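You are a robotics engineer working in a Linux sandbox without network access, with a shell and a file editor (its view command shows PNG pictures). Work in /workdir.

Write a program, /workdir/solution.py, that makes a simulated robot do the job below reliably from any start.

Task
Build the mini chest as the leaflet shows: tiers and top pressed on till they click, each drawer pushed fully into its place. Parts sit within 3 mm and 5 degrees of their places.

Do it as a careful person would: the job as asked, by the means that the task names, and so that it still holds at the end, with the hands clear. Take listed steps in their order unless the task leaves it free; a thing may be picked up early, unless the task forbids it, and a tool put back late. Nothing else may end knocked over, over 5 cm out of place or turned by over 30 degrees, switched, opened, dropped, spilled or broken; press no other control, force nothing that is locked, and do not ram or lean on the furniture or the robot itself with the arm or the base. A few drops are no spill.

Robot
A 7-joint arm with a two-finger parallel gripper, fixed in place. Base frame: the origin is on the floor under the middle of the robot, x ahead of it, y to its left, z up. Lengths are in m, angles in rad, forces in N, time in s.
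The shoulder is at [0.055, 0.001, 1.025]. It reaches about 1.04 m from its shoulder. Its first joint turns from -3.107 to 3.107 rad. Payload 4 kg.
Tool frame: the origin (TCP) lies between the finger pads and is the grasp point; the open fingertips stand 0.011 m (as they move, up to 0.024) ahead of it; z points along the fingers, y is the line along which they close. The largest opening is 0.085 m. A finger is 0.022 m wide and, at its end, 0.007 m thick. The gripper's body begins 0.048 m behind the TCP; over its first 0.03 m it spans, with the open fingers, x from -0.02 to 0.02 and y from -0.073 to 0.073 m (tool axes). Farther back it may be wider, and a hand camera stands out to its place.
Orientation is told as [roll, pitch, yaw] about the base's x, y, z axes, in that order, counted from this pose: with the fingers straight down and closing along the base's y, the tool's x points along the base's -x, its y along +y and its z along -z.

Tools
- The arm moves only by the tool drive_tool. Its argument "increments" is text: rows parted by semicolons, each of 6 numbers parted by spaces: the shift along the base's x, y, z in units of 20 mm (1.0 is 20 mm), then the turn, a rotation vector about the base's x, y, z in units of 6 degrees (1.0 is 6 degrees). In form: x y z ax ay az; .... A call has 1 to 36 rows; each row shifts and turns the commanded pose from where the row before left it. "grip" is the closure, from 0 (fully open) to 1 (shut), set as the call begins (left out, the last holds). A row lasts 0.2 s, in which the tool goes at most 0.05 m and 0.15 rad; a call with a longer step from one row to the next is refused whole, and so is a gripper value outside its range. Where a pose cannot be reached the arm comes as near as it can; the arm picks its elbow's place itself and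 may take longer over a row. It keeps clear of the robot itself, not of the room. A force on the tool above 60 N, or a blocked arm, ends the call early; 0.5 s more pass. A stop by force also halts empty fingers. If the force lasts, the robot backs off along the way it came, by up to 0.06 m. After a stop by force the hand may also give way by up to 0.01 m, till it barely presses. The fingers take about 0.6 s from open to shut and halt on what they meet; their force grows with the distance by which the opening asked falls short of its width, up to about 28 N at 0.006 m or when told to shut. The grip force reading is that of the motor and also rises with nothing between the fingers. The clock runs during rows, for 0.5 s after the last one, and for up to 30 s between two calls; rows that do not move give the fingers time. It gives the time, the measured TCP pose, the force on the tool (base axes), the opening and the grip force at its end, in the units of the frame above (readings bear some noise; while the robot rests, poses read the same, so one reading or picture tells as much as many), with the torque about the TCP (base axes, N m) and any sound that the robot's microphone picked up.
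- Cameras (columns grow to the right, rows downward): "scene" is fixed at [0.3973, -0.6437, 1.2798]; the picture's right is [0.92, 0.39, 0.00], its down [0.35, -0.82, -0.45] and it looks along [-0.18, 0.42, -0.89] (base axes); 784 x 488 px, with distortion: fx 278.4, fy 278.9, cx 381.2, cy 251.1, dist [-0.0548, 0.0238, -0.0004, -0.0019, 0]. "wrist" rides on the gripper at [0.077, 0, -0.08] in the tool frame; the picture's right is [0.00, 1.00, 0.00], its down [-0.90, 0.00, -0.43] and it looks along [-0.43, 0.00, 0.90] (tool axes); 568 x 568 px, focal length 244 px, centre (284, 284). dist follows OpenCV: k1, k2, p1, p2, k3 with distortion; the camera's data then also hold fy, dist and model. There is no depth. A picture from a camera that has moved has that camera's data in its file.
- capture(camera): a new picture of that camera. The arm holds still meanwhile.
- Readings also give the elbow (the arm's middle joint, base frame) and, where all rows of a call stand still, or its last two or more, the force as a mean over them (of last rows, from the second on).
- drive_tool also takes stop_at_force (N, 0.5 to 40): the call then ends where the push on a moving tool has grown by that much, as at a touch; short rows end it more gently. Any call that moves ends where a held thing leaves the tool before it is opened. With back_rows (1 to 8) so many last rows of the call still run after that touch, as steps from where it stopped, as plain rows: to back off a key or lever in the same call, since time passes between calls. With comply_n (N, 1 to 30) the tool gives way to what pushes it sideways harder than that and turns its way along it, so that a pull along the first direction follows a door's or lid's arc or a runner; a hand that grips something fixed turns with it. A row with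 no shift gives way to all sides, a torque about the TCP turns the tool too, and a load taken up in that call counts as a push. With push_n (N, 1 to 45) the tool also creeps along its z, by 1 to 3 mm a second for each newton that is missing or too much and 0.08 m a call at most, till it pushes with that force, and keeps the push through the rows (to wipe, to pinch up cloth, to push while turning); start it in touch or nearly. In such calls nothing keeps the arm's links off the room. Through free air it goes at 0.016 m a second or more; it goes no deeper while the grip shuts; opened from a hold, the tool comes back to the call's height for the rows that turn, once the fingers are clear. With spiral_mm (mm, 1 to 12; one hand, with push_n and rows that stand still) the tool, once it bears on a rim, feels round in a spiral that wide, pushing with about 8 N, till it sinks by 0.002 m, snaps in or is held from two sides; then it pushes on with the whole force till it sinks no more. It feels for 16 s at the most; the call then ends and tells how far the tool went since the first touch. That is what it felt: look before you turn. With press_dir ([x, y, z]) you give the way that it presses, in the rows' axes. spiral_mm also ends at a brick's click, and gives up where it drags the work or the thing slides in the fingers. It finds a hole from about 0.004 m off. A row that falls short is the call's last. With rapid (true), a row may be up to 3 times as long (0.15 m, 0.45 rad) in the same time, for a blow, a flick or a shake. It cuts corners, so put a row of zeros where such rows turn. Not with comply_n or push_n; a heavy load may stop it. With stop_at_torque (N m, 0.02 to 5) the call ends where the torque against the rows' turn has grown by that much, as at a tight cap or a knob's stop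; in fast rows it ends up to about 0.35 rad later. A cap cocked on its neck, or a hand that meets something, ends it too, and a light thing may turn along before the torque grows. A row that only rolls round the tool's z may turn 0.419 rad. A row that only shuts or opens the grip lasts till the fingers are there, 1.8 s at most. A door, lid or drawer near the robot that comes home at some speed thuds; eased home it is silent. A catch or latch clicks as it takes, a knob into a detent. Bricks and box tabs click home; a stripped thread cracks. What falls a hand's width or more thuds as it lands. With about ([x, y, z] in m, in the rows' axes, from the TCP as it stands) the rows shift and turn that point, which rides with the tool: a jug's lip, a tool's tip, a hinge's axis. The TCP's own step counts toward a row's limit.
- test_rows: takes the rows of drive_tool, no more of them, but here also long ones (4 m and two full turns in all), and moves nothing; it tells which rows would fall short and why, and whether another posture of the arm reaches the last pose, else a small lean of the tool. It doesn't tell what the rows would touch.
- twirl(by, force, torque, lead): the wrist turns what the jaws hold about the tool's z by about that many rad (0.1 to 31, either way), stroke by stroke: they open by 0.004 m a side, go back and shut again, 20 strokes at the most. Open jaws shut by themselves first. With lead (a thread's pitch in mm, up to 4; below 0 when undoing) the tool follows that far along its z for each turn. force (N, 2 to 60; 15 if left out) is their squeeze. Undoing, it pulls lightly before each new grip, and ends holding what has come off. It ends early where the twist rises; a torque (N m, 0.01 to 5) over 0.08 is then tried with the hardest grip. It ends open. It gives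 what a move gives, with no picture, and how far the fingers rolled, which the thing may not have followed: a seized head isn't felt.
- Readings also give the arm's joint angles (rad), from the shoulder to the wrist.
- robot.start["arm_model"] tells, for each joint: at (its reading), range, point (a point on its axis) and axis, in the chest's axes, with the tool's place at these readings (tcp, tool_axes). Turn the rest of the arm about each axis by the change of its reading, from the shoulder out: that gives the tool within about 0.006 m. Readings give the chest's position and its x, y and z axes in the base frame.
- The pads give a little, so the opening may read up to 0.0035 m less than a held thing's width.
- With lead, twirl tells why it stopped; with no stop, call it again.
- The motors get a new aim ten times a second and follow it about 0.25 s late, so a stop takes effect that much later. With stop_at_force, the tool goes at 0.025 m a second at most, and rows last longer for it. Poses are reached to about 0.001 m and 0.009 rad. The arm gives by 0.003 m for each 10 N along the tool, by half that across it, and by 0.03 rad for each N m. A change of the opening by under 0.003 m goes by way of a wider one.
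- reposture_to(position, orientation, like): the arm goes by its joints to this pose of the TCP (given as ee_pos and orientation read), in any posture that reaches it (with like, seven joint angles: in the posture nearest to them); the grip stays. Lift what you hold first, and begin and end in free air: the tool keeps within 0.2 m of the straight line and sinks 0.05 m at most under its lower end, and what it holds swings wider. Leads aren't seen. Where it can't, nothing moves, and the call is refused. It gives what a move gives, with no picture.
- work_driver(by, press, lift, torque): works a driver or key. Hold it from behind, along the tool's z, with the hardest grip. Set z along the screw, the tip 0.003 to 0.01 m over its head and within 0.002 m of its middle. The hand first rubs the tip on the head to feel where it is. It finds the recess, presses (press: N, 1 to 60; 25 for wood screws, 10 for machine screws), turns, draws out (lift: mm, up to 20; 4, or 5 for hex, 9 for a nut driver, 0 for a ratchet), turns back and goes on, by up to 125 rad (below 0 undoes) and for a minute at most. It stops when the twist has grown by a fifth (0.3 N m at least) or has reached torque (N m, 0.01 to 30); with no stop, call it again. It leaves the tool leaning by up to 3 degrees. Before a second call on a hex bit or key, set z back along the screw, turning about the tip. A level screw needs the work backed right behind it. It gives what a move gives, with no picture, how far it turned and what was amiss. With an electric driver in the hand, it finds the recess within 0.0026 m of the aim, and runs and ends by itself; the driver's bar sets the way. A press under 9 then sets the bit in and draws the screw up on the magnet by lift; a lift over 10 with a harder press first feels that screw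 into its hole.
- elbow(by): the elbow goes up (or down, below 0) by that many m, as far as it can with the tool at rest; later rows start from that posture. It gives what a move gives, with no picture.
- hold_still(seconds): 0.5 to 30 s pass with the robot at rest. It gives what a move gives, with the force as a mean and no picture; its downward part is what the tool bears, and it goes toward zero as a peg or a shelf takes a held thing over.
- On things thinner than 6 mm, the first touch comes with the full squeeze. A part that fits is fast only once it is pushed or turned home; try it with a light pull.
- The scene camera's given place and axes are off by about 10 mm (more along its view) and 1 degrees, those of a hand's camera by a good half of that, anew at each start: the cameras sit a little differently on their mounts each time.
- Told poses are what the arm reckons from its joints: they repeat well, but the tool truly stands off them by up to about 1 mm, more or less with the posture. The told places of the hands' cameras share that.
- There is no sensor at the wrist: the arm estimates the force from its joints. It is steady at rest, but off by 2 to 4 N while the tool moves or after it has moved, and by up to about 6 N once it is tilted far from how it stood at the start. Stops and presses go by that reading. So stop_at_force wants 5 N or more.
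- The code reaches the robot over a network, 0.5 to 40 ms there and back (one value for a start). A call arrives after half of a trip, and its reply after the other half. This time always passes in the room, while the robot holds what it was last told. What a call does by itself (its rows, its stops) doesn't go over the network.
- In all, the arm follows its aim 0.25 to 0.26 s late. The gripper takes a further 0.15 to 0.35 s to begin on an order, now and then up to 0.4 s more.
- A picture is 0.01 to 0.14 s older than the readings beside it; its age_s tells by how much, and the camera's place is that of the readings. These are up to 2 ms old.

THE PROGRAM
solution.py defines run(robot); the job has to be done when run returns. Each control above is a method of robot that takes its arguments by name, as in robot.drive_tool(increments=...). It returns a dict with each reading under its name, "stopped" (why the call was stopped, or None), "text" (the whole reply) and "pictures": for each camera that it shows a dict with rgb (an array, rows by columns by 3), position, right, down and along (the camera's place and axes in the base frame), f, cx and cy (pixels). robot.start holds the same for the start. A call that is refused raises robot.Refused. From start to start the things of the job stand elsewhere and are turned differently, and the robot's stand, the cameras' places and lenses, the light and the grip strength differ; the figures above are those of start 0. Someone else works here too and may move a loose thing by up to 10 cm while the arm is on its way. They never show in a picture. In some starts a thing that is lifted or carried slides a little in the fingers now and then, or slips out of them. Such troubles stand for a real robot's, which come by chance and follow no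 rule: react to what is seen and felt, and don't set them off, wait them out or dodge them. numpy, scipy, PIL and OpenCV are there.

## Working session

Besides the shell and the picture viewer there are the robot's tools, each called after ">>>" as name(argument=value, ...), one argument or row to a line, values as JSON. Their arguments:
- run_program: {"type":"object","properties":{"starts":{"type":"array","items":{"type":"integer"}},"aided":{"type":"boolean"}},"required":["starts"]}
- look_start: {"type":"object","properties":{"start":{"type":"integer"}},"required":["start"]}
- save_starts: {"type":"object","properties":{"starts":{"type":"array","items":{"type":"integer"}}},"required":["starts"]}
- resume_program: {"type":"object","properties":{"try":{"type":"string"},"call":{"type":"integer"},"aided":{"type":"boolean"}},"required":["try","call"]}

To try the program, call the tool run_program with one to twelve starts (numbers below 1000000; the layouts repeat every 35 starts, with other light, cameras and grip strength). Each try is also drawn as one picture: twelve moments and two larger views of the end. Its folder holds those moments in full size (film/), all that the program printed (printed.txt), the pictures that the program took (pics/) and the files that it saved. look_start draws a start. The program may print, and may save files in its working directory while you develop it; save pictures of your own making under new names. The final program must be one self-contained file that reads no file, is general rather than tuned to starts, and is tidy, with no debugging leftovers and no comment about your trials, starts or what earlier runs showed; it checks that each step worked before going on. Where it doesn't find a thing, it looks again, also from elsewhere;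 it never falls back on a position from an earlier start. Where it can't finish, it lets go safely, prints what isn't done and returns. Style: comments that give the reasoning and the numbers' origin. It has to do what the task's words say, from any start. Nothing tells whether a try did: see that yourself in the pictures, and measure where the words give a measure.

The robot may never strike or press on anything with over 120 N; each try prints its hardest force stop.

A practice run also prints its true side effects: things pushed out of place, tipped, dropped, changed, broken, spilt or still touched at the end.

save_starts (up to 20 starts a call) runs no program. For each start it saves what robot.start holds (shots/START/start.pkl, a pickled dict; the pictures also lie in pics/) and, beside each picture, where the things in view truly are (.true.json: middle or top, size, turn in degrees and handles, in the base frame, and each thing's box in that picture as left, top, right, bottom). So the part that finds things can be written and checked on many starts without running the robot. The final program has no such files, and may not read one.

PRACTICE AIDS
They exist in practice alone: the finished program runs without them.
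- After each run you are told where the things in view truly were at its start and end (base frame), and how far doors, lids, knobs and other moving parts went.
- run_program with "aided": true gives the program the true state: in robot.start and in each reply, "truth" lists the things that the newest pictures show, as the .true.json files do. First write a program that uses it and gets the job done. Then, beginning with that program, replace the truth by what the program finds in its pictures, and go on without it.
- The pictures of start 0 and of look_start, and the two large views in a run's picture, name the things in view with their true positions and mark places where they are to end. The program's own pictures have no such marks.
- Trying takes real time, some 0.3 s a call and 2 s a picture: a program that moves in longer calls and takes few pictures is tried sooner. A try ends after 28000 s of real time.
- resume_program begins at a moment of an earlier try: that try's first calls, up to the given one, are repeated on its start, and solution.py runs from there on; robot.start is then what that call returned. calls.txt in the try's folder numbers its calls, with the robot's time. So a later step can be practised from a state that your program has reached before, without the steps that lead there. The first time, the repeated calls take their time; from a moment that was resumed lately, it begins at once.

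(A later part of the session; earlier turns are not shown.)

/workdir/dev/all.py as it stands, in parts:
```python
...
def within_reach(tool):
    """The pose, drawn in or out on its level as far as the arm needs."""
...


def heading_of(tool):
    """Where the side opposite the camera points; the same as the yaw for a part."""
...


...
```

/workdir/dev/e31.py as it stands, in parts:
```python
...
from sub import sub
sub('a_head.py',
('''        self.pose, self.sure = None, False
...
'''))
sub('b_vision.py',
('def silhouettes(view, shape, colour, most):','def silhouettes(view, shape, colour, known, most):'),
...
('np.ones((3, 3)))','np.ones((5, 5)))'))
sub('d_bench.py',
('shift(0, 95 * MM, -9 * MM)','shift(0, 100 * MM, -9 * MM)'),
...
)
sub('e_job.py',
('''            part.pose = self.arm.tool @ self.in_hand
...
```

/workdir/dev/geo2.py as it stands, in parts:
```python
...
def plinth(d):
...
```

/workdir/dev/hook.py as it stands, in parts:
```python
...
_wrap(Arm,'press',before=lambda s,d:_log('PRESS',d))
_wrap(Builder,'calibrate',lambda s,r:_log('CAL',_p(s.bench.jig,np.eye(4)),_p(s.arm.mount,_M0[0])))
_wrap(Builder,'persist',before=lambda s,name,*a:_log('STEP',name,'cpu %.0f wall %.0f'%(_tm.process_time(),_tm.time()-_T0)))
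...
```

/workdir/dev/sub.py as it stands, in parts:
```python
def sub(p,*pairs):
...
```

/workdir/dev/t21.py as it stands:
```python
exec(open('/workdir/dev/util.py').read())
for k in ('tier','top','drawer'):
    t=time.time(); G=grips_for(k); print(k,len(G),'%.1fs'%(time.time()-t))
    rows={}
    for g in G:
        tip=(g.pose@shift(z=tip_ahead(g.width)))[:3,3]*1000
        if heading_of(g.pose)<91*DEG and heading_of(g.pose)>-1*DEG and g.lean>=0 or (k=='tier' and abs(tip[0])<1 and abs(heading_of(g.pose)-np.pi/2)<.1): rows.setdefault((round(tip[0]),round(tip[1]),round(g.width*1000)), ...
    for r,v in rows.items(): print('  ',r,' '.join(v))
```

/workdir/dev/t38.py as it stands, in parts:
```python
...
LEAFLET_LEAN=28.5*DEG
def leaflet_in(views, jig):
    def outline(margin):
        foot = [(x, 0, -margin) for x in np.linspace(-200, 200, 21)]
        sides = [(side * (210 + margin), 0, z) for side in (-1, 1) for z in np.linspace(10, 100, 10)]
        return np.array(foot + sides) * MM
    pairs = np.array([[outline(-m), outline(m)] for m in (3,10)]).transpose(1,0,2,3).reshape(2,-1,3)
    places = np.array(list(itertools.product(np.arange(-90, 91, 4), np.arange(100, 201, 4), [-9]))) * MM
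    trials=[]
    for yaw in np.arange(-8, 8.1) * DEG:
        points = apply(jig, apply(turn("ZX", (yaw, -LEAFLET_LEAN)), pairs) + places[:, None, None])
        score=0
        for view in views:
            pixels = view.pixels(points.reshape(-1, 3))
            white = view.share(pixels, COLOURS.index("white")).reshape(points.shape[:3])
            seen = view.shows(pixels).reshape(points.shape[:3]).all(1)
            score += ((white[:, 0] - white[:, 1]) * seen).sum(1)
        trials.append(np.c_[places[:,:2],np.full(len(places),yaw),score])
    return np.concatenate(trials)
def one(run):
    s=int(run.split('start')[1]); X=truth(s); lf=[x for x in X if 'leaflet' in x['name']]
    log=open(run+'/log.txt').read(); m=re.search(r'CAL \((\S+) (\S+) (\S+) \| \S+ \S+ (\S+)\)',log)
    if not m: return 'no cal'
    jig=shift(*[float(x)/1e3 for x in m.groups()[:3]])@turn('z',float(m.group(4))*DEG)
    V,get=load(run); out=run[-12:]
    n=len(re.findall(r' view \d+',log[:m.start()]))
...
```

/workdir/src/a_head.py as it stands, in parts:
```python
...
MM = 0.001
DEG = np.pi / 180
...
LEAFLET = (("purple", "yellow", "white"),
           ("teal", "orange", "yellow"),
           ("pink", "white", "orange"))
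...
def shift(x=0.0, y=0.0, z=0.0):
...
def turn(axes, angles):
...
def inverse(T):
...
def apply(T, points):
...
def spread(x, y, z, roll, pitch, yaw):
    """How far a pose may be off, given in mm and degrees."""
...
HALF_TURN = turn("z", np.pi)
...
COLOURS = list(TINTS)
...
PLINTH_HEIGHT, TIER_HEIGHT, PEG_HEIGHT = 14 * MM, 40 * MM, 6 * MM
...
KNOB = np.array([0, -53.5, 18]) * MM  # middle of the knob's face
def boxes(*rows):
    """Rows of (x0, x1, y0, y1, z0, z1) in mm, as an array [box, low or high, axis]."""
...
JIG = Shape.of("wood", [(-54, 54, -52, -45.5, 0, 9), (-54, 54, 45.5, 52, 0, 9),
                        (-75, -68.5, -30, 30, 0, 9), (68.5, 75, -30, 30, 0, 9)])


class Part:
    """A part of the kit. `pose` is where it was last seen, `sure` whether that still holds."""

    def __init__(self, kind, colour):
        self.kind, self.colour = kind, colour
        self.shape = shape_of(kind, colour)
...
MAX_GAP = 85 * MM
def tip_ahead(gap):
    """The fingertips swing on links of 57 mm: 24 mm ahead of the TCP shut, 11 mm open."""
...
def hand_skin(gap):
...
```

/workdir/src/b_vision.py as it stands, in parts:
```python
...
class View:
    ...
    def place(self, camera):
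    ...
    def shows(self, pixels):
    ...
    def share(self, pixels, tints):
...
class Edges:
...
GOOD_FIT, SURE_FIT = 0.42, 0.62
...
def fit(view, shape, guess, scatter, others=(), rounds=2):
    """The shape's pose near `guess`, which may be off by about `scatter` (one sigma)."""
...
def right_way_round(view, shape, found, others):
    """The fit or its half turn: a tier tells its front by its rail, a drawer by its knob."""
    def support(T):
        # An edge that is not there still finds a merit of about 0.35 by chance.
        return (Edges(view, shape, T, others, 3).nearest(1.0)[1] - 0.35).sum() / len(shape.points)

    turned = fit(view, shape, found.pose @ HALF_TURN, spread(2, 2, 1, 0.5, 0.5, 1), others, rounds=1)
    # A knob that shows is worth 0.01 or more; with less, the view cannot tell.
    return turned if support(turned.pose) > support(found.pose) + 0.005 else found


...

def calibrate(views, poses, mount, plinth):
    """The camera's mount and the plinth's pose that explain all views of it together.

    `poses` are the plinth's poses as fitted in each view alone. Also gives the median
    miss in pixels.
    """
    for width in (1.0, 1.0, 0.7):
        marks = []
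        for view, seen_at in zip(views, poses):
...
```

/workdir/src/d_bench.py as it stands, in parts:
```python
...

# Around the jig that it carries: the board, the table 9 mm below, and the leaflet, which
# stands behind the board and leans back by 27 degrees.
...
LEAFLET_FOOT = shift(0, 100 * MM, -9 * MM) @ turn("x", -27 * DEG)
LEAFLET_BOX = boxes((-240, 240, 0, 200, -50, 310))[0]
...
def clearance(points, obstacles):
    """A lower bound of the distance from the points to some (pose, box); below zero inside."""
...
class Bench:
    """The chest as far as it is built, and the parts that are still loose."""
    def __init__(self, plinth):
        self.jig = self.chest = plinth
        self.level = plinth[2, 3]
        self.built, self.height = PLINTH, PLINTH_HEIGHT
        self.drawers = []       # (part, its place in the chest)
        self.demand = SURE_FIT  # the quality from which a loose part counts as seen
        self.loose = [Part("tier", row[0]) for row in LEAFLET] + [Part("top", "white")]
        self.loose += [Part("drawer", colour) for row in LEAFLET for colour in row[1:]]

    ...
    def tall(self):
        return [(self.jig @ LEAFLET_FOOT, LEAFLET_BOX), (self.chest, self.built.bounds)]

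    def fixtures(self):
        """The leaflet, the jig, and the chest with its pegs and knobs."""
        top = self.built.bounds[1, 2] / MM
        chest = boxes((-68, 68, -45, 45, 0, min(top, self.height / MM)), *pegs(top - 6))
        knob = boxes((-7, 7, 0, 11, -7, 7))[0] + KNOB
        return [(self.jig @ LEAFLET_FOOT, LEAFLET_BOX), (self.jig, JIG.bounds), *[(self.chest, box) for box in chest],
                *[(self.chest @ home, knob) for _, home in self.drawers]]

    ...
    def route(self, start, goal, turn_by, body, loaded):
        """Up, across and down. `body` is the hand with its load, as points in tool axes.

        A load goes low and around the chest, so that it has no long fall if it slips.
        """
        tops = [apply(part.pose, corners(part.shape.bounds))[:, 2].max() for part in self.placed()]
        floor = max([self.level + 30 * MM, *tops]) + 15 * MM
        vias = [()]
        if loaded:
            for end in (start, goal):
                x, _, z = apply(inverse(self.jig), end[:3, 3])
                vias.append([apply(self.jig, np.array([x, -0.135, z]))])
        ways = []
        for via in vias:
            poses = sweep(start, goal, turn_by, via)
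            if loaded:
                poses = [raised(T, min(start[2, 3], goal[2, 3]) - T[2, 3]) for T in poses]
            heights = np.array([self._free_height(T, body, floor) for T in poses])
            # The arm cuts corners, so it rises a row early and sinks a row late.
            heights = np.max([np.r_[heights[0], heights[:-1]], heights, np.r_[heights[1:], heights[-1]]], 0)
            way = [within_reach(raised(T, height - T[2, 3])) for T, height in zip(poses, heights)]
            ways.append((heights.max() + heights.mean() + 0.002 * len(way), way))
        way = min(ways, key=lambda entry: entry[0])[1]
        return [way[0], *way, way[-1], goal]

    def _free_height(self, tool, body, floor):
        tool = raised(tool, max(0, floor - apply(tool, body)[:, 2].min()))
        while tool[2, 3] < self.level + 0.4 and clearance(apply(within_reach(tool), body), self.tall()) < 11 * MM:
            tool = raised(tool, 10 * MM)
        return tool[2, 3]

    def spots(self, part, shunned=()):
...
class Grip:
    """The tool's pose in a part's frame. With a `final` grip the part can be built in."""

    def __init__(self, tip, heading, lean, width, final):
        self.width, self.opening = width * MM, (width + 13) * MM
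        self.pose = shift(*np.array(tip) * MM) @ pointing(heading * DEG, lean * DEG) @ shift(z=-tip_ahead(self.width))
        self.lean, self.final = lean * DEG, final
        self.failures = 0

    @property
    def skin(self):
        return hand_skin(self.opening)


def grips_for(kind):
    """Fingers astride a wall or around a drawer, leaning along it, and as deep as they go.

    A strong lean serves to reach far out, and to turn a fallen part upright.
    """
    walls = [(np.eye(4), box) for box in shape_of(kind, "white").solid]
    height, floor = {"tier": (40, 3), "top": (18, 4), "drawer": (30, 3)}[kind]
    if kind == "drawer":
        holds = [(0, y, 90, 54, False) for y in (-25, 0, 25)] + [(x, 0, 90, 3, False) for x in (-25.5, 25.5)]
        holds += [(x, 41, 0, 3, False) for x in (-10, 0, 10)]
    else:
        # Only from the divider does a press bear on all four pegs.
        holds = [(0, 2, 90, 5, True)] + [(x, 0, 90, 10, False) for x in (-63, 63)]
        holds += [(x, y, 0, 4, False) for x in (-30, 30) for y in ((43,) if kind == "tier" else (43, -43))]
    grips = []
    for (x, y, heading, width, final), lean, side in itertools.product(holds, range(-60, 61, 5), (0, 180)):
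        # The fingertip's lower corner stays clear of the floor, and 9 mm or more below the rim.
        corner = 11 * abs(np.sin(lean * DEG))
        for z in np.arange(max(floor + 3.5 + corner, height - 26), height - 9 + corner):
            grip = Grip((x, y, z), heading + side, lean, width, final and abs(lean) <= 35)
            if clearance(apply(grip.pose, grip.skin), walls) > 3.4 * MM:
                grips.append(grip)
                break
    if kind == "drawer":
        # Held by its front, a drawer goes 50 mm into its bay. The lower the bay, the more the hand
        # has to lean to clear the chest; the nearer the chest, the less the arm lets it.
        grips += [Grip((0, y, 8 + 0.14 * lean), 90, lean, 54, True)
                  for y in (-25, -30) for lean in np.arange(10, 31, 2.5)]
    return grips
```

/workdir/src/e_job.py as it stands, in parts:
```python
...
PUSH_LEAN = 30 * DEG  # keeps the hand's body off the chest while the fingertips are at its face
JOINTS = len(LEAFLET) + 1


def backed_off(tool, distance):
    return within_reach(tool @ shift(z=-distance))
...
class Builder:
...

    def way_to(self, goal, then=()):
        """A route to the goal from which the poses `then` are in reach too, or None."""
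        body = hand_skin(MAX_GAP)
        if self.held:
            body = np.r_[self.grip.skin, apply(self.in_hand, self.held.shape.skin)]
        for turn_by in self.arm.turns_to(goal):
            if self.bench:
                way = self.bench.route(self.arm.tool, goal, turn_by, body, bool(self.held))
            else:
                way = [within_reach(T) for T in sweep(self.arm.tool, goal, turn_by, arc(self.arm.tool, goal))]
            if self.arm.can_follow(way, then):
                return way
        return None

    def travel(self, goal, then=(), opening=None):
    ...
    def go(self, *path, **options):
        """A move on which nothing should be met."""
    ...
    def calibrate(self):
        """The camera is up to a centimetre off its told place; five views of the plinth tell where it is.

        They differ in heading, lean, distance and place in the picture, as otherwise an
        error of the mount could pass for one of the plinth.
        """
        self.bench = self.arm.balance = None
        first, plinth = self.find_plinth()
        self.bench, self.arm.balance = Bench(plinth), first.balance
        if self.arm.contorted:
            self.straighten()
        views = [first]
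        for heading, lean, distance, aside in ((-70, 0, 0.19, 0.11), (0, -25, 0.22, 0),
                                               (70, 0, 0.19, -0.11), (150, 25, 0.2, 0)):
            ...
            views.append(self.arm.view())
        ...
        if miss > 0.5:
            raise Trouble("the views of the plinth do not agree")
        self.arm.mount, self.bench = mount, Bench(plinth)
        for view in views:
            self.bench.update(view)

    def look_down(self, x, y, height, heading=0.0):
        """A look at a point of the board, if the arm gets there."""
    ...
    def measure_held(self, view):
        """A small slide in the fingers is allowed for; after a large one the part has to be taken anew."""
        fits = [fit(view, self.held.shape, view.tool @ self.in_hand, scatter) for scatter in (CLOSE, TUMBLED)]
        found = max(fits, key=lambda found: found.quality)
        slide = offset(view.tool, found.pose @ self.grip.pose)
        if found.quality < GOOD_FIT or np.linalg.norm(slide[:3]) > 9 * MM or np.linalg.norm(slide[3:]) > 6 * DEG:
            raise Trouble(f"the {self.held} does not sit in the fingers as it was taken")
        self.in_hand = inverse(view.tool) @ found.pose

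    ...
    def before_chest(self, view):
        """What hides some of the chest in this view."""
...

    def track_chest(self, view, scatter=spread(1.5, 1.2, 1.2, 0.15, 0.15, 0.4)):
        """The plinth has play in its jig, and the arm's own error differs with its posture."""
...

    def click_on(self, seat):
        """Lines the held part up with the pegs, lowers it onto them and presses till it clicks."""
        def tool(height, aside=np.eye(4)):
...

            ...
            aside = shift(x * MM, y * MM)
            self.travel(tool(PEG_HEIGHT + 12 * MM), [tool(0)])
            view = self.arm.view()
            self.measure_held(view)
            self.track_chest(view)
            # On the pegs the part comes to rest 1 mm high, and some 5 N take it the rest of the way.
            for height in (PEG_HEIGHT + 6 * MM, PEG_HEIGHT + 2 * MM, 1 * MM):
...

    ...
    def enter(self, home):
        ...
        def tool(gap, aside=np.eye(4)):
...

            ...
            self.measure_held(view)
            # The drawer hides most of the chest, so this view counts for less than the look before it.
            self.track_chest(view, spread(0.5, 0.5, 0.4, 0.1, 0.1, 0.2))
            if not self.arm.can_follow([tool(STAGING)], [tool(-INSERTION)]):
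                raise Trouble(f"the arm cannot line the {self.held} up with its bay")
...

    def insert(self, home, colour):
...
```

```bash
cd /workdir; export OMP_NUM_THREADS=1; cp -r src src_029; cat dev/sub.py; cat > dev/e32.py <<'EOF'
import sys; sys.path.insert(0,'/workdir/dev')
from sub import sub
sub('a_head.py',
('''                        (-75, -68.5, -30, 30, 0, 9), (68.5, 75, -30, 30, 0, 9)])
''','''                        (-75, -68.5, -30, 30, 0, 9), (68.5, 75, -30, 30, 0, 9)])
# The board around the jig that it carries, and the table 9 mm below.
BOARD, TABLE = boxes((-380, 380, -220, 100, -9, 0), (-900, 900, -900, 900, -99, -9))
# The leaflet is an A3 sheet on a stand that leans it back. The box leaves room for the
# error of its measured place.
SHEET_HALF, SHEET_LEAN = 210 * MM, turn("x", -29 * DEG)
SHEET_BOX = boxes((-220, 220, -5, 200, -50, 310))[0]
'''))
sub('b_vision.py',
('''    # A knob that shows is worth 0.01 or more; with less, the view cannot tell.
    return turned if support(turned.pose) > support(found.pose) + 0.005 else found
''','''    # The body fits either way round, so each way is credited with the better of the two fits.
    ahead = max(support(found.pose), support(turned.pose @ HALF_TURN))
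    behind = max(support(turned.pose), support(found.pose @ HALF_TURN))
    # A knob that shows is worth 0.01 or more; with much less, the view cannot tell.
    return turned if behind > ahead + 0.003 else found
'''),
('''def calibrate(views, poses, mount, plinth):''','''def leaflet_in(views, jig):
    """The leaflet's pose behind the board, at which it is white inside its outline only; or None."""
    def outline(margin):
        # The foot, and the sides as far up as the table is behind them.
        foot = [(x, 0, -margin) for x in np.linspace(-0.2, 0.2, 21)]
        return foot + [(side * (SHEET_HALF + margin), 0, z) for side in (-1, 1) for z in np.linspace(0.01, 0.1, 10)]

    marks = np.array([outline(side * 3 * MM) + outline(side * 10 * MM) for side in (-1, 1)])
    feet = np.array(list(itertools.product(range(-100, 101, 4), range(100, 201, 4), [-9]))) * MM
    least, best = 25, None  # about the marks along a third of the outline
    for yaw in np.arange(-10, 11) * DEG:
        stance = turn("z", yaw) @ SHEET_LEAN
        points = apply(jig, apply(stance, marks) + feet[:, None, None])
        score = 0
        for view in views:
            pixels = view.pixels(points.reshape(-1, 3))
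            white = view.share(pixels, COLOURS.index("white")).reshape(points.shape[:3])
            score += ((white[:, 0] - white[:, 1]) * view.shows(pixels).reshape(white.shape).all(1)).sum(1)
        if score.max() > least:
            least, best = score.max(), jig @ shift(*feet[score.argmax()]) @ stance
    return best


def calibrate(views, poses, mount, plinth):'''))
sub('d_bench.py',
(('# Around the jig that it carries','LANES = '),''),
('''        self.level = plinth[2, 3]
''','''        self.level = plinth[2, 3]
        # Until the leaflet has been seen, it may stand anywhere behind the board.
        self.leaflet = (plinth @ shift(0, BOARD[1, 1], BOARD[0, 2]) @ SHEET_LEAN, SHEET_BOX * (1.5, 1, 1))
'''),
('''[(self.jig @ LEAFLET_FOOT, LEAFLET_BOX), (self.chest, self.built.bounds)]''','''[self.leaflet, (self.chest, self.built.bounds)]'''),
('''[(self.jig @ LEAFLET_FOOT, LEAFLET_BOX), (self.jig, JIG.bounds)''','''[self.leaflet, (self.jig, JIG.bounds)'''),
('''np.array([self._free_height(T, body, floor) for T in poses])''','''np.array([self.lifted_clear(T, body, floor)[2, 3] for T in poses])'''),
('''    def _free_height(self, tool, body, floor):
''','''    def lifted_clear(self, tool, body, floor=0.0):
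'''),
('''        return tool[2, 3]
''','''        return tool
'''),
('''        holds += [(x, 41, 0, 3, False) for x in (-10, 0, 10)]
''','''        holds += [(x, y, 0, width, False) for x in (-10, 0, 10) for y, width in ((41, 3), (-46.5, 14))]
'''),
('''            if clearance(apply(grip.pose, grip.skin), walls) > 3.4 * MM:
                grips.append(grip)
                break
''','''            if clearance(apply(grip.pose, grip.skin), walls) > 3.4 * MM:
                # A drawer's front wall is held together with the knob, which a pad has to cover.
                across, _, ahead = apply(inverse(grip.pose), KNOB)
                if width != 14 or abs(across) < 10 * MM and ahead < tip_ahead(grip.width) - 2 * MM:
                    grips.append(grip)
                break
'''))
sub('e_job.py',
('''    def way_to(self, goal, then=()):
        """A route to the goal from which the poses `then` are in reach too, or None."""
        body = hand_skin(MAX_GAP)
        if self.held:
            body = np.r_[self.grip.skin, apply(self.in_hand, self.held.shape.skin)]
        for''','''    @property
    def body(self):
        """The hand with its load, as points in tool axes."""
        if self.held:
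            return np.r_[self.grip.skin, apply(self.in_hand, self.held.shape.skin)]
        return hand_skin(MAX_GAP)

    def way_to(self, goal, then=()):
        """A route to the goal from which the poses `then` are in reach too, or None."""
        for'''),
('turn_by, body, bool(self.held))','turn_by, self.body, bool(self.held))'),
('''        self.arm.mount, self.bench = mount, Bench(plinth)
''','''        self.arm.mount, self.bench = mount, Bench(plinth)
        sheet = leaflet_in(views, plinth)
        if sheet is not None:
            self.bench.leaflet = (sheet, SHEET_BOX)
'''),
('''        found = max(fits, key=lambda found: found.quality)
        slide =''','''        found = max(fits, key=lambda found: found.quality)
        if self.held.kind != "top":
            found = right_way_round(view, self.held.shape, found, ())
        slide ='''),
(('    def track_chest(self','    def click_on'),'''    def track_chest(self, view, scatter):
        """The plinth has play in its jig, and the arm's own error differs with its posture."""
        found = fit(view, self.bench.built, self.bench.chest, scatter, self.before_chest(view))
        # The hand shades the chest, and this near its known pose a weak fit is a true one too.
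        if found.quality > GOOD_FIT - 0.1:
            self.bench.chest = found.pose

    def look_past_held(self, tool):
        """From this pose the held part hides the chest, so the hand draws back to show its top."""
        heading = heading_of(tool)
        back = np.array([np.cos(heading), np.sin(heading), 0])
        # From 110 mm off the chest's middle, the camera sees about half of that top.
        distance = max(0, 110 * MM + (tool @ self.arm.mount - self.bench.chest)[:3, 3] @ back)
        way = self.way_to(within_reach(self.bench.lifted_clear(shift(*distance * back) @ tool, self.body)))
        if way:
            self.go(*way, rest=2)
            view = self.arm.view()
            self.measure_held(view)
            self.track_chest(view, CHEST_SEEN)

'''),
('''            self.travel(tool(PEG_HEIGHT + 12 * MM), [tool(0)])
            view = self.arm.view()
            self.measure_held(view)
            self.track_chest(view)
''','''            self.look_past_held(tool(PEG_HEIGHT + 25 * MM))
            self.travel(tool(PEG_HEIGHT + 12 * MM), [tool(0)])
            view = self.arm.view()
            self.measure_held(view)
            self.track_chest(view, CHEST_HIDDEN)
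'''),
('''        self.track_chest(view)
        return view''','''        self.track_chest(view, CHEST_SEEN)
        return view'''),
('''            # The drawer hides most of the chest, so this view counts for less than the look before it.
            self.track_chest(view, spread(0.5, 0.5, 0.4, 0.1, 0.1, 0.2))
''','''            self.track_chest(view, CHEST_HIDDEN)
'''),
('''JOINTS = len(LEAFLET) + 1
''','''JOINTS = len(LEAFLET) + 1
# How far a view may correct the chest's pose: a clear one, and one in which a held part hides most of it.
CHEST_SEEN, CHEST_HIDDEN = spread(1.5, 1.2, 1.2, 0.15, 0.15, 0.4), spread(0.5, 0.5, 0.4, 0.1, 0.1, 0.2)
'''))
EOF
python3 dev/e32.py; sed -n 1,12p src/d_bench.py; python3 dev/t21.py | tail -12
sed -i "s/_log('CAL',_p(s.bench.jig,np.eye(4)),_p(s.arm.mount,_M0\[0\]))/_log('CAL',_p(s.bench.jig,np.eye(4)),_p(s.arm.mount,_M0[0]),'leaflet',_p(s.bench.leaflet[0]))/" dev/hook.py; dev/build.sh dev
```

```text
def sub(p,*pairs):
    p='/workdir/src/'+p; s=open(p).read()
    for a,b in pairs:
        if isinstance(a,tuple):
            i=s.index(a[0]); j=s.index(a[1],i); s=s[:i]+b+s[j:]
        else:
            assert s.count(a)==1,(p,a,s.count(a)); s=s.replace(a,b)
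    open(p,'w').write(s)
# ---------------------------------------------------------------------------
# What is where, and where there is room
# ---------------------------------------------------------------------------

LANES = boxes((-84, 84, -168, -45, 0, 200))[0]  # what the hand needs in front of the chest

ROUGH = spread(5, 5, 5, 5, 5, 6)       # a pose from an outline
TUMBLED = spread(6, 6, 6, 9, 9, 9)     # the same, where any side may be up
CLOSE = spread(3, 3, 3, 3, 3, 3)       # a pose from an earlier fit
FLAT = spread(2, 2, 0.4, 0.2, 0.2, 2)  # a thing that stands on the board


   (30, -43, 4) 0:8 5:8 10:9 15:10 20:11 25:12 30:13 35:14 40:15 45:15 50:16 55:17
drawer 388 4.1s
   (0, -25, 54) 0:6 5:7 10:8 15:9 20:10 25:11 30:12 35:13 40:14 45:14 50:15 55:16 60:16 10:9 12:10 15:10 18:10 20:11 22:11 25:12 28:12 30:12
   (0, 0, 54) 0:6 5:7 10:8 15:9 20:10 25:11 30:12 35:13 40:14 45:14 50:15 55:16 60:16
   (0, 25, 54) 0:6 5:7 10:8 15:9 20:10 25:11 30:12 35:13 40:14 45:14 50:15 55:19 60:24
   (-26, 0, 3) 0:6 5:7 10:8 15:9 20:10 25:11 30:12 35:15 40:19 45:22 50:26 55:30
   (26, 0, 3) 0:6 5:7 10:8 15:9 20:10 25:11 30:12 35:15 40:19 45:22 50:26 55:30
   (0, 41, 3) 0:6 5:7 10:8 15:9 20:10 25:15 30:17 35:20 40:26 45:28
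   (0, -46, 14) 0:7 5:7 10:8 15:9 20:10 25:15
   (10, 41, 3) 20:10 25:11 30:12 35:15 40:19 45:22 50:22 55:26 60:28
   (10, -46, 14) 15:9 20:10 25:11 30:12 35:15 40:18 45:17 50:22
   (0, -30, 54) 10:9 12:10 15:10 18:10 20:11 22:11 25:12 28:12 30:12
1772 solution.py
```

>>> run_program(
  starts=[31,28,34,6,1,3,4,10],
)

```text
start 31: the program ran to its end; ended at 493 s after 311 calls; force stops 0; side effects: none; picture: runs/030_start31/film.png
truly, at the start (base frame, m): little yellow drawer middle [0.385, -0.775, 0.743], turned -96.0 degrees; little white drawer middle [0.525, -0.22, 0.744], turned 126.0 degrees; little orange drawer middle [0.725, -0.189, 0.744], turned 126.0 degrees; little yellow drawer middle [0.663, -0.099, 0.744], turned 166.0 degrees; little white drawer middle [0.235, -0.478, 0.744], turned -33.0 degrees; little orange drawer middle [0.33, -0.561, 0.744], turned -45.0 degrees; purple drawer tier middle [0.441, -0.373, 0.752], turned -59.0 degrees; teal drawer tier middle [0.801, -0.245, 0.752], turned -135.0 degrees; pink drawer tier middle [0.451, -0.574, 0.752], turned -135.0 degrees; trinket top middle [0.686, -0.339, 0.738], turned -45.0 degrees; blue project board middle [0.52, -0.399, 0.729], turned -135.0 degrees; drawer plinth middle [0.562, -0.442, 0.739], turned -135.0 degrees
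truly, at the end (base frame, m): little yellow drawer middle [0.536, -0.459, 0.801], turned -135.0 degrees; little white drawer middle [0.536, -0.459, 0.761], turned -135.0 degrees; little orange drawer middle [0.536, -0.459, 0.842], turned -135.0 degrees; little yellow drawer middle [0.579, -0.417, 0.761], turned -135.0 degrees; little white drawer middle [0.579, -0.416, 0.842], turned -135.0 degrees; little orange drawer middle [0.579, -0.416, 0.801], turned -135.0 degrees; purple drawer tier middle [0.563, -0.443, 0.766], turned -135.0 degrees; teal drawer tier middle [0.563, -0.443, 0.806], turned -135.0 degrees; pink drawer tier middle [0.563, -0.443, 0.846], turned -135.0 degrees; trinket top middle [0.563, -0.443, 0.872], turned 45.0 degrees; blue project board middle [0.52, -0.399, 0.729], turned -135.0 degrees; drawer plinth middle [0.563, -0.443, 0.739], turned -135.0 degrees; mini chest leaflet middle [0.707, -0.635, 0.853], turned -134.0 degrees
The chest is built.
joints 4 0

start 28: the program ran to its end; ended at 509 s after 320 calls; force stops 0; side effects: none; picture: runs/030_start28/film.png
truly, at the start (base frame, m): little yellow drawer middle [0.198, -0.751, 0.74], turned 1.0 degrees; little white drawer middle [0.415, -0.275, 0.744], turned -160.0 degrees; little orange drawer middle [0.687, -0.15, 0.744], turned -59.0 degrees; little yellow drawer middle [0.508, -0.208, 0.744], turned 145.0 degrees; little white drawer middle [0.093, -0.589, 0.744], turned 151.0 degrees; little orange drawer middle [0.176, -0.498, 0.744], turned 145.0 degrees; purple drawer tier middle [0.281, -0.386, 0.752], turned -117.0 degrees; teal drawer tier middle [0.788, -0.326, 0.75], turned 150.0 degrees; pink drawer tier middle [0.38, -0.574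, 0.752], turned -135.0 degrees; trinket top middle [0.593, -0.301, 0.738], turned 54.0 degrees; blue project board middle [0.449, -0.4, 0.729], turned -135.0 degrees; drawer plinth middle [0.491, -0.442, 0.739], turned -135.0 degrees
truly, at the end (base frame, m): little yellow drawer middle [0.465, -0.459, 0.801], turned -135.0 degrees; little white drawer middle [0.508, -0.417, 0.842], turned -135.0 degrees; little orange drawer middle [0.465, -0.459, 0.842], turned -135.0 degrees; little yellow drawer middle [0.508, -0.417, 0.761], turned -135.0 degrees; little white drawer middle [0.466, -0.459, 0.761], turned -135.0 degrees; little orange drawer middle [0.508, -0.416, 0.801], turned -135.0 degrees; purple drawer tier middle [0.492, -0.443, 0.766], turned -135.0 degrees; teal drawer tier middle [0.492, -0.443, 0.806], turned -135.0 degrees; pink drawer tier middle [0.492, -0.443, 0.846], turned -135.0 degrees; trinket top middle [0.492, -0.443, 0.872], turned -135.0 degrees; blue project board middle [0.449, -0.4, 0.729], turned -135.0 degrees; drawer plinth middle [0.492, -0.443, 0.739], turned -135.0 degrees; mini chest leaflet middle [0.636, -0.623, 0.853], turned -138.0 degrees
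pink tier: the pink tier slipped out of the fingers
The chest is built.
joints 4 0

start 34: the program ran to its end; ended at 681 s after 422 calls; force stops 0; side effects: none; picture: runs/030_start34/film.png
truly, at the start (base frame, m): little yellow drawer middle [0.293, -0.699, 0.744], turned 103.0 degrees; little white drawer middle [0.419, -0.282, 0.744], turned -117.0 degrees; little orange drawer middle [0.654, -0.111, 0.744], turned 36.0 degrees; little yellow drawer middle [0.597, -0.018, 0.744], turned -45.0 degrees; little white drawer middle [0.095, -0.623, 0.735], turned 95.0 degrees; little orange drawer middle [0.171, -0.487, 0.744], turned -33.0 degrees; purple drawer tier middle [0.264, -0.37, 0.752], turned 179.0 degrees; teal drawer tier middle [0.775, -0.215, 0.752], turned -101.0 degrees; pink drawer tier middle [0.381, -0.503, 0.752], turned -135.0 degrees; trinket top middle [0.48, -0.145, 0.738], turned -35.0 degrees; blue project board middle [0.449, -0.329, 0.729], turned -135.0 degrees; drawer plinth middle [0.492, -0.371, 0.739], turned -135.0 degrees; mini chest leaflet middle [0.64, -0.519, 0.853], turned -135.0 degrees
truly, at the end (base frame, m): little yellow drawer middle [0.466, -0.388, 0.801], turned -135.0 degrees; little white drawer middle [0.509, -0.345, 0.842], turned -135.0 degrees; little orange drawer middle [0.466, -0.388, 0.842], turned -135.0 degrees; little yellow drawer middle [0.508, -0.346, 0.761], turned -135.0 degrees; little white drawer middle [0.465, -0.389, 0.761], turned -135.0 degrees; little orange drawer middle [0.509, -0.345, 0.801], turned -135.0 degrees; purple drawer tier middle [0.492, -0.372, 0.766], turned -135.0 degrees; teal drawer tier middle [0.492, -0.372, 0.806], turned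 -135.0 degrees; pink drawer tier middle [0.492, -0.372, 0.846], turned -135.0 degrees; trinket top middle [0.492, -0.372, 0.872], turned 45.0 degrees; blue project board middle [0.449, -0.329, 0.729], turned -135.0 degrees; drawer plinth middle [0.492, -0.372, 0.739], turned -135.0 degrees; mini chest leaflet middle [0.64, -0.519, 0.853], turned -135.0 degrees
teal tier: the teal tier does not sit in the fingers as it was taken
teal tier: the teal tier slipped out of the fingers
teal tier: the teal tier does not sit in the fingers as it was taken
left drawer of row 2: the orange drawer slipped out of the fingers
left drawer of row 2: the orange drawer does not sit in the fingers as it was taken
left drawer of row 2: a move fell short (None)
The chest is built.
joints 4 0

start 6: the program ran to its end; ended at 505 s after 299 calls; force stops 0; side effects: none; picture: runs/030_start6/film.png
truly, at the start (base frame, m): little yellow drawer middle [0.643, -0.567, 0.735], turned 84.0 degrees; little white drawer middle [0.485, -0.056, 0.744], turned -91.0 degrees; little orange drawer middle [0.53, 0.21, 0.744], turned 0.0 degrees; little yellow drawer middle [0.472, 0.047, 0.744], turned -73.0 degrees; little white drawer middle [0.431, -0.459, 0.744], turned 138.0 degrees; little orange drawer middle [0.758, -0.452, 0.735], turned -162.0 degrees; purple drawer tier middle [0.464, -0.29, 0.752], turned -102.0 degrees; teal drawer tier middle [0.663, 0.21, 0.752], turned 169.0 degrees; pink drawer tier middle [0.612, -0.282, 0.752], turned 93.0 degrees; trinket top middle [0.482, -0.147, 0.738], turned -179.0 degrees; drawer plinth middle [0.61, -0.115, 0.739], turned -90.0 degrees; blue project board middle [0.55, -0.115, 0.729], turned -90.0 degrees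; mini chest leaflet middle [0.833, -0.107, 0.853], turned -89.0 degrees
truly, at the end (base frame, m): little yellow drawer middle [0.604, -0.146, 0.801], turned -90.0 degrees; little white drawer middle [0.604, -0.145, 0.761], turned -90.0 degrees; little orange drawer middle [0.604, -0.084, 0.801], turned -90.0 degrees; little yellow drawer middle [0.604, -0.085, 0.761], turned -90.0 degrees; little white drawer middle [0.603, -0.085, 0.842], turned -89.0 degrees; little orange drawer middle [0.604, -0.145, 0.842], turned -89.0 degrees; purple drawer tier middle [0.611, -0.115, 0.766], turned -90.0 degrees; teal drawer tier middle [0.611, -0.115, 0.806], turned -90.0 degrees; pink drawer tier middle [0.611, -0.115, 0.846], turned -89.0 degrees; trinket top middle [0.611, -0.115, 0.872], turned 91.0 degrees; blue project board middle [0.55, -0.115, 0.729], turned -90.0 degrees; drawer plinth middle [0.611, -0.115, 0.739], turned -90.0 degrees; mini chest leaflet middle [0.833, -0.107, 0.853], turned -89.0 degrees
The chest is built.
joints 4 0

start 1: the program ran to its end; ended at 534 s after 320 calls; force stops 0; side effects: none; picture: runs/030_start1/film.png
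truly, at the start (base frame, m): little yellow drawer middle [0.259, -0.747, 0.744], turned -5.0 degrees; little white drawer middle [0.427, -0.183, 0.744], turned -28.0 degrees; little orange drawer middle [0.629, -0.12, 0.744], turned -45.0 degrees; little yellow drawer middle [0.544, -0.067, 0.744], turned -138.0 degrees; little white drawer middle [0.163, -0.677, 0.741], turned -56.0 degrees; little orange drawer middle [0.359, -0.502, 0.744], turned 139.0 degrees; purple drawer tier middle [0.087, -0.547, 0.752], turned -7.0 degrees; teal drawer tier middle [0.727, -0.227, 0.752], turned 95.0 degrees; pink drawer tier middle [0.332, -0.307, 0.752], turned 104.0 degrees; trinket top middle [0.58, -0.304, 0.738], turned -45.0 degrees; blue project board middle [0.414, -0.364, 0.729], turned -135.0 degrees; drawer plinth middle [0.456, -0.406, 0.739], turned -135.0 degrees; mini chest leaflet middle [0.612, -0.577, 0.853], turned -131.0 degrees
truly, at the end (base frame, m): little yellow drawer middle [0.431, -0.423, 0.801], turned -135.0 degrees; little white drawer middle [0.43, -0.423, 0.761], turned -135.0 degrees; little orange drawer middle [0.473, -0.381, 0.801], turned -135.0 degrees; little yellow drawer middle [0.474, -0.38, 0.761], turned -135.0 degrees; little white drawer middle [0.473, -0.381, 0.842], turned -135.0 degrees; little orange drawer middle [0.43, -0.423, 0.842], turned -135.0 degrees; purple drawer tier middle [0.457, -0.407, 0.766], turned -135.0 degrees; teal drawer tier middle [0.457, -0.407, 0.806], turned -135.0 degrees; pink drawer tier middle [0.457, -0.407, 0.846], turned -135.0 degrees; trinket top middle [0.457, -0.407, 0.872], turned 45.0 degrees; blue project board middle [0.414, -0.364, 0.729], turned -135.0 degrees; drawer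 plinth middle [0.457, -0.407, 0.739], turned -135.0 degrees; mini chest leaflet middle [0.612, -0.577, 0.853], turned -131.0 degrees
The chest is built.
joints 4 0

start 3: the program ran to its end; ended at 508 s after 314 calls; force stops 0; side effects: none; picture: runs/030_start3/film.png
truly, at the start (base frame, m): little yellow drawer middle [0.267, -0.746, 0.743], turned 174.0 degrees; little white drawer middle [0.381, -0.259, 0.744], turned -114.0 degrees; little orange drawer middle [0.61, -0.221, 0.744], turned -27.0 degrees; little yellow drawer middle [0.537, -0.066, 0.744], turned -37.0 degrees; little white drawer middle [0.015, -0.612, 0.741], turned 126.0 degrees; little orange drawer middle [0.179, -0.691, 0.744], turned 134.0 degrees; purple drawer tier middle [0.207, -0.472, 0.752], turned -135.0 degrees; teal drawer tier middle [0.733, -0.316, 0.749], turned -156.0 degrees; pink drawer tier middle [0.29, -0.602, 0.752], turned -42.0 degrees; trinket top middle [0.545, -0.339, 0.738], turned -45.0 degrees; drawer plinth middle [0.421, -0.442, 0.739], turned -135.0 degrees; blue project board middle [0.378, -0.399, 0.729], turned -135.0 degrees; mini chest leaflet middle [0.577, -0.616, 0.853], turned -132.0 degrees
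truly, at the end (base frame, m): little yellow drawer middle [0.395, -0.459, 0.801], turned -135.0 degrees; little white drawer middle [0.438, -0.416, 0.842], turned -135.0 degrees; little orange drawer middle [0.438, -0.416, 0.801], turned -135.0 degrees; little yellow drawer middle [0.437, -0.416, 0.761], turned -135.0 degrees; little white drawer middle [0.395, -0.459, 0.761], turned -135.0 degrees; little orange drawer middle [0.395, -0.459, 0.842], turned -135.0 degrees; purple drawer tier middle [0.421, -0.443, 0.766], turned -135.0 degrees; teal drawer tier middle [0.421, -0.443, 0.806], turned -135.0 degrees; pink drawer tier middle [0.421, -0.443, 0.846], turned -135.0 degrees; trinket top middle [0.421, -0.443, 0.872], turned 45.0 degrees; blue project board middle [0.378, -0.399, 0.729], turned -135.0 degrees; drawer plinth middle [0.421, -0.443, 0.739], turned -135.0 degrees; mini chest leaflet middle [0.577, -0.616, 0.853], turned -132.0 degrees
right drawer of row 1: the white drawer slipped out of the fingers
right drawer of row 1: the white drawer lies otherwise than it seemed
right drawer of row 2: the yellow drawer slipped out of the fingers
The chest is built.
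joints 4 0

start 4: the program ran to its end; ended at 615 s after 366 calls; force stops 0; side effects: none; picture: runs/030_start4/film.png
truly, at the start (base frame, m): little yellow drawer middle [0.211, -0.741, 0.744], turned 70.0 degrees; little white drawer middle [0.362, -0.323, 0.744], turned 112.0 degrees; little orange drawer middle [0.629, -0.191, 0.744], turned -45.0 degrees; little yellow drawer middle [0.587, -0.097, 0.744], turned -126.0 degrees; little white drawer middle [0.148, -0.52, 0.744], turned -58.0 degrees; little orange drawer middle [0.097, -0.622, 0.744], turned 57.0 degrees; purple drawer tier middle [0.292, -0.444, 0.752], turned -66.0 degrees; teal drawer tier middle [0.743, -0.332, 0.752], turned 124.0 degrees; pink drawer tier middle [0.345, -0.609, 0.752], turned -135.0 degrees; trinket top middle [0.58, -0.375, 0.738], turned -45.0 degrees; blue project board middle [0.414, -0.435, 0.729], turned -135.0 degrees; drawer plinth middle [0.456, -0.477, 0.739], turned -135.0 degrees
truly, at the end (base frame, m): little yellow drawer middle [0.431, -0.494, 0.801], turned -135.0 degrees; little white drawer middle [0.474, -0.451, 0.842], turned -135.0 degrees; little orange drawer middle [0.431, -0.494, 0.842], turned -135.0 degrees; little yellow drawer middle [0.473, -0.451, 0.761], turned -135.0 degrees; little white drawer middle [0.431, -0.494, 0.761], turned -135.0 degrees; little orange drawer middle [0.473, -0.451, 0.801], turned -135.0 degrees; purple drawer tier middle [0.457, -0.478, 0.766], turned -135.0 degrees; teal drawer tier middle [0.457, -0.478, 0.806], turned -135.0 degrees; pink drawer tier middle [0.457, -0.478, 0.846], turned -135.0 degrees; trinket top middle [0.457, -0.478, 0.872], turned 45.0 degrees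; blue project board middle [0.414, -0.435, 0.729], turned -135.0 degrees; drawer plinth middle [0.457, -0.478, 0.739], turned -135.0 degrees; mini chest leaflet middle [0.615, -0.632, 0.853], turned -137.0 degrees
right drawer of row 1: a move fell short (stopped in row 2: the force on the tool changed by as much as was asked; the commanded pose now lies on the row's line, as far along as the tool got)
left drawer of row 2: the orange drawer lies otherwise than it seemed
left drawer of row 2: the orange drawer does not sit in the fingers as it was taken
The chest is built.
joints 4 0

start 10: the program ran to its end; ended at 621 s after 391 calls; force stops 0; side effects: none; picture: runs/030_start10/film.png
truly, at the start (base frame, m): little yellow drawer middle [0.354, -0.774, 0.74], turned -12.0 degrees; little white drawer middle [0.494, -0.183, 0.744], turned 101.0 degrees; little orange drawer middle [0.664, -0.156, 0.744], turned -45.0 degrees; little yellow drawer middle [0.597, -0.089, 0.744], turned -45.0 degrees; little white drawer middle [0.113, -0.57, 0.744], turned -31.0 degrees; little orange drawer middle [0.158, -0.682, 0.741], turned -58.0 degrees; purple drawer tier middle [0.221, -0.461, 0.752], turned 132.0 degrees; teal drawer tier middle [0.731, -0.245, 0.752], turned -135.0 degrees; pink drawer tier middle [0.334, -0.573, 0.752], turned -163.0 degrees; trinket top middle [0.615, -0.339, 0.738], turned -45.0 degrees; blue project board middle [0.449, -0.399, 0.729], turned -135.0 degrees; drawer plinth middle [0.492, -0.442, 0.739], turned -135.0 degrees
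truly, at the end (base frame, m): little yellow drawer middle [0.466, -0.459, 0.801], turned -135.0 degrees; little white drawer middle [0.466, -0.459, 0.761], turned -135.0 degrees; little orange drawer middle [0.508, -0.416, 0.801], turned -135.0 degrees; little yellow drawer middle [0.508, -0.416, 0.761], turned -135.0 degrees; little white drawer middle [0.508, -0.416, 0.842], turned -135.0 degrees; little orange drawer middle [0.466, -0.459, 0.842], turned -135.0 degrees; purple drawer tier middle [0.492, -0.443, 0.766], turned -135.0 degrees; teal drawer tier middle [0.492, -0.443, 0.806], turned -135.0 degrees; pink drawer tier middle [0.492, -0.443, 0.846], turned -135.0 degrees; trinket top middle [0.492, -0.443, 0.872], turned 45.0 degrees; blue project board middle [0.449, -0.399, 0.729], turned -135.0 degrees; drawer plinth middle [0.492, -0.443, 0.739], turned -135.0 degrees; mini chest leaflet middle [0.636, -0.63, 0.853], turned -136.0 degrees
purple tier: the purple tier slipped out of the fingers
left drawer of row 1: the fingers met something on the way to the yellow drawer
left drawer of row 1: the yellow drawer lies otherwise than it seemed
left drawer of row 1: the yellow drawer slipped out of the fingers
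right drawer of row 1: the white drawer does not sit in the fingers as it was taken
right drawer of row 1: the white drawer does not sit in the fingers as it was taken
The chest is built.
joints 4 0
```

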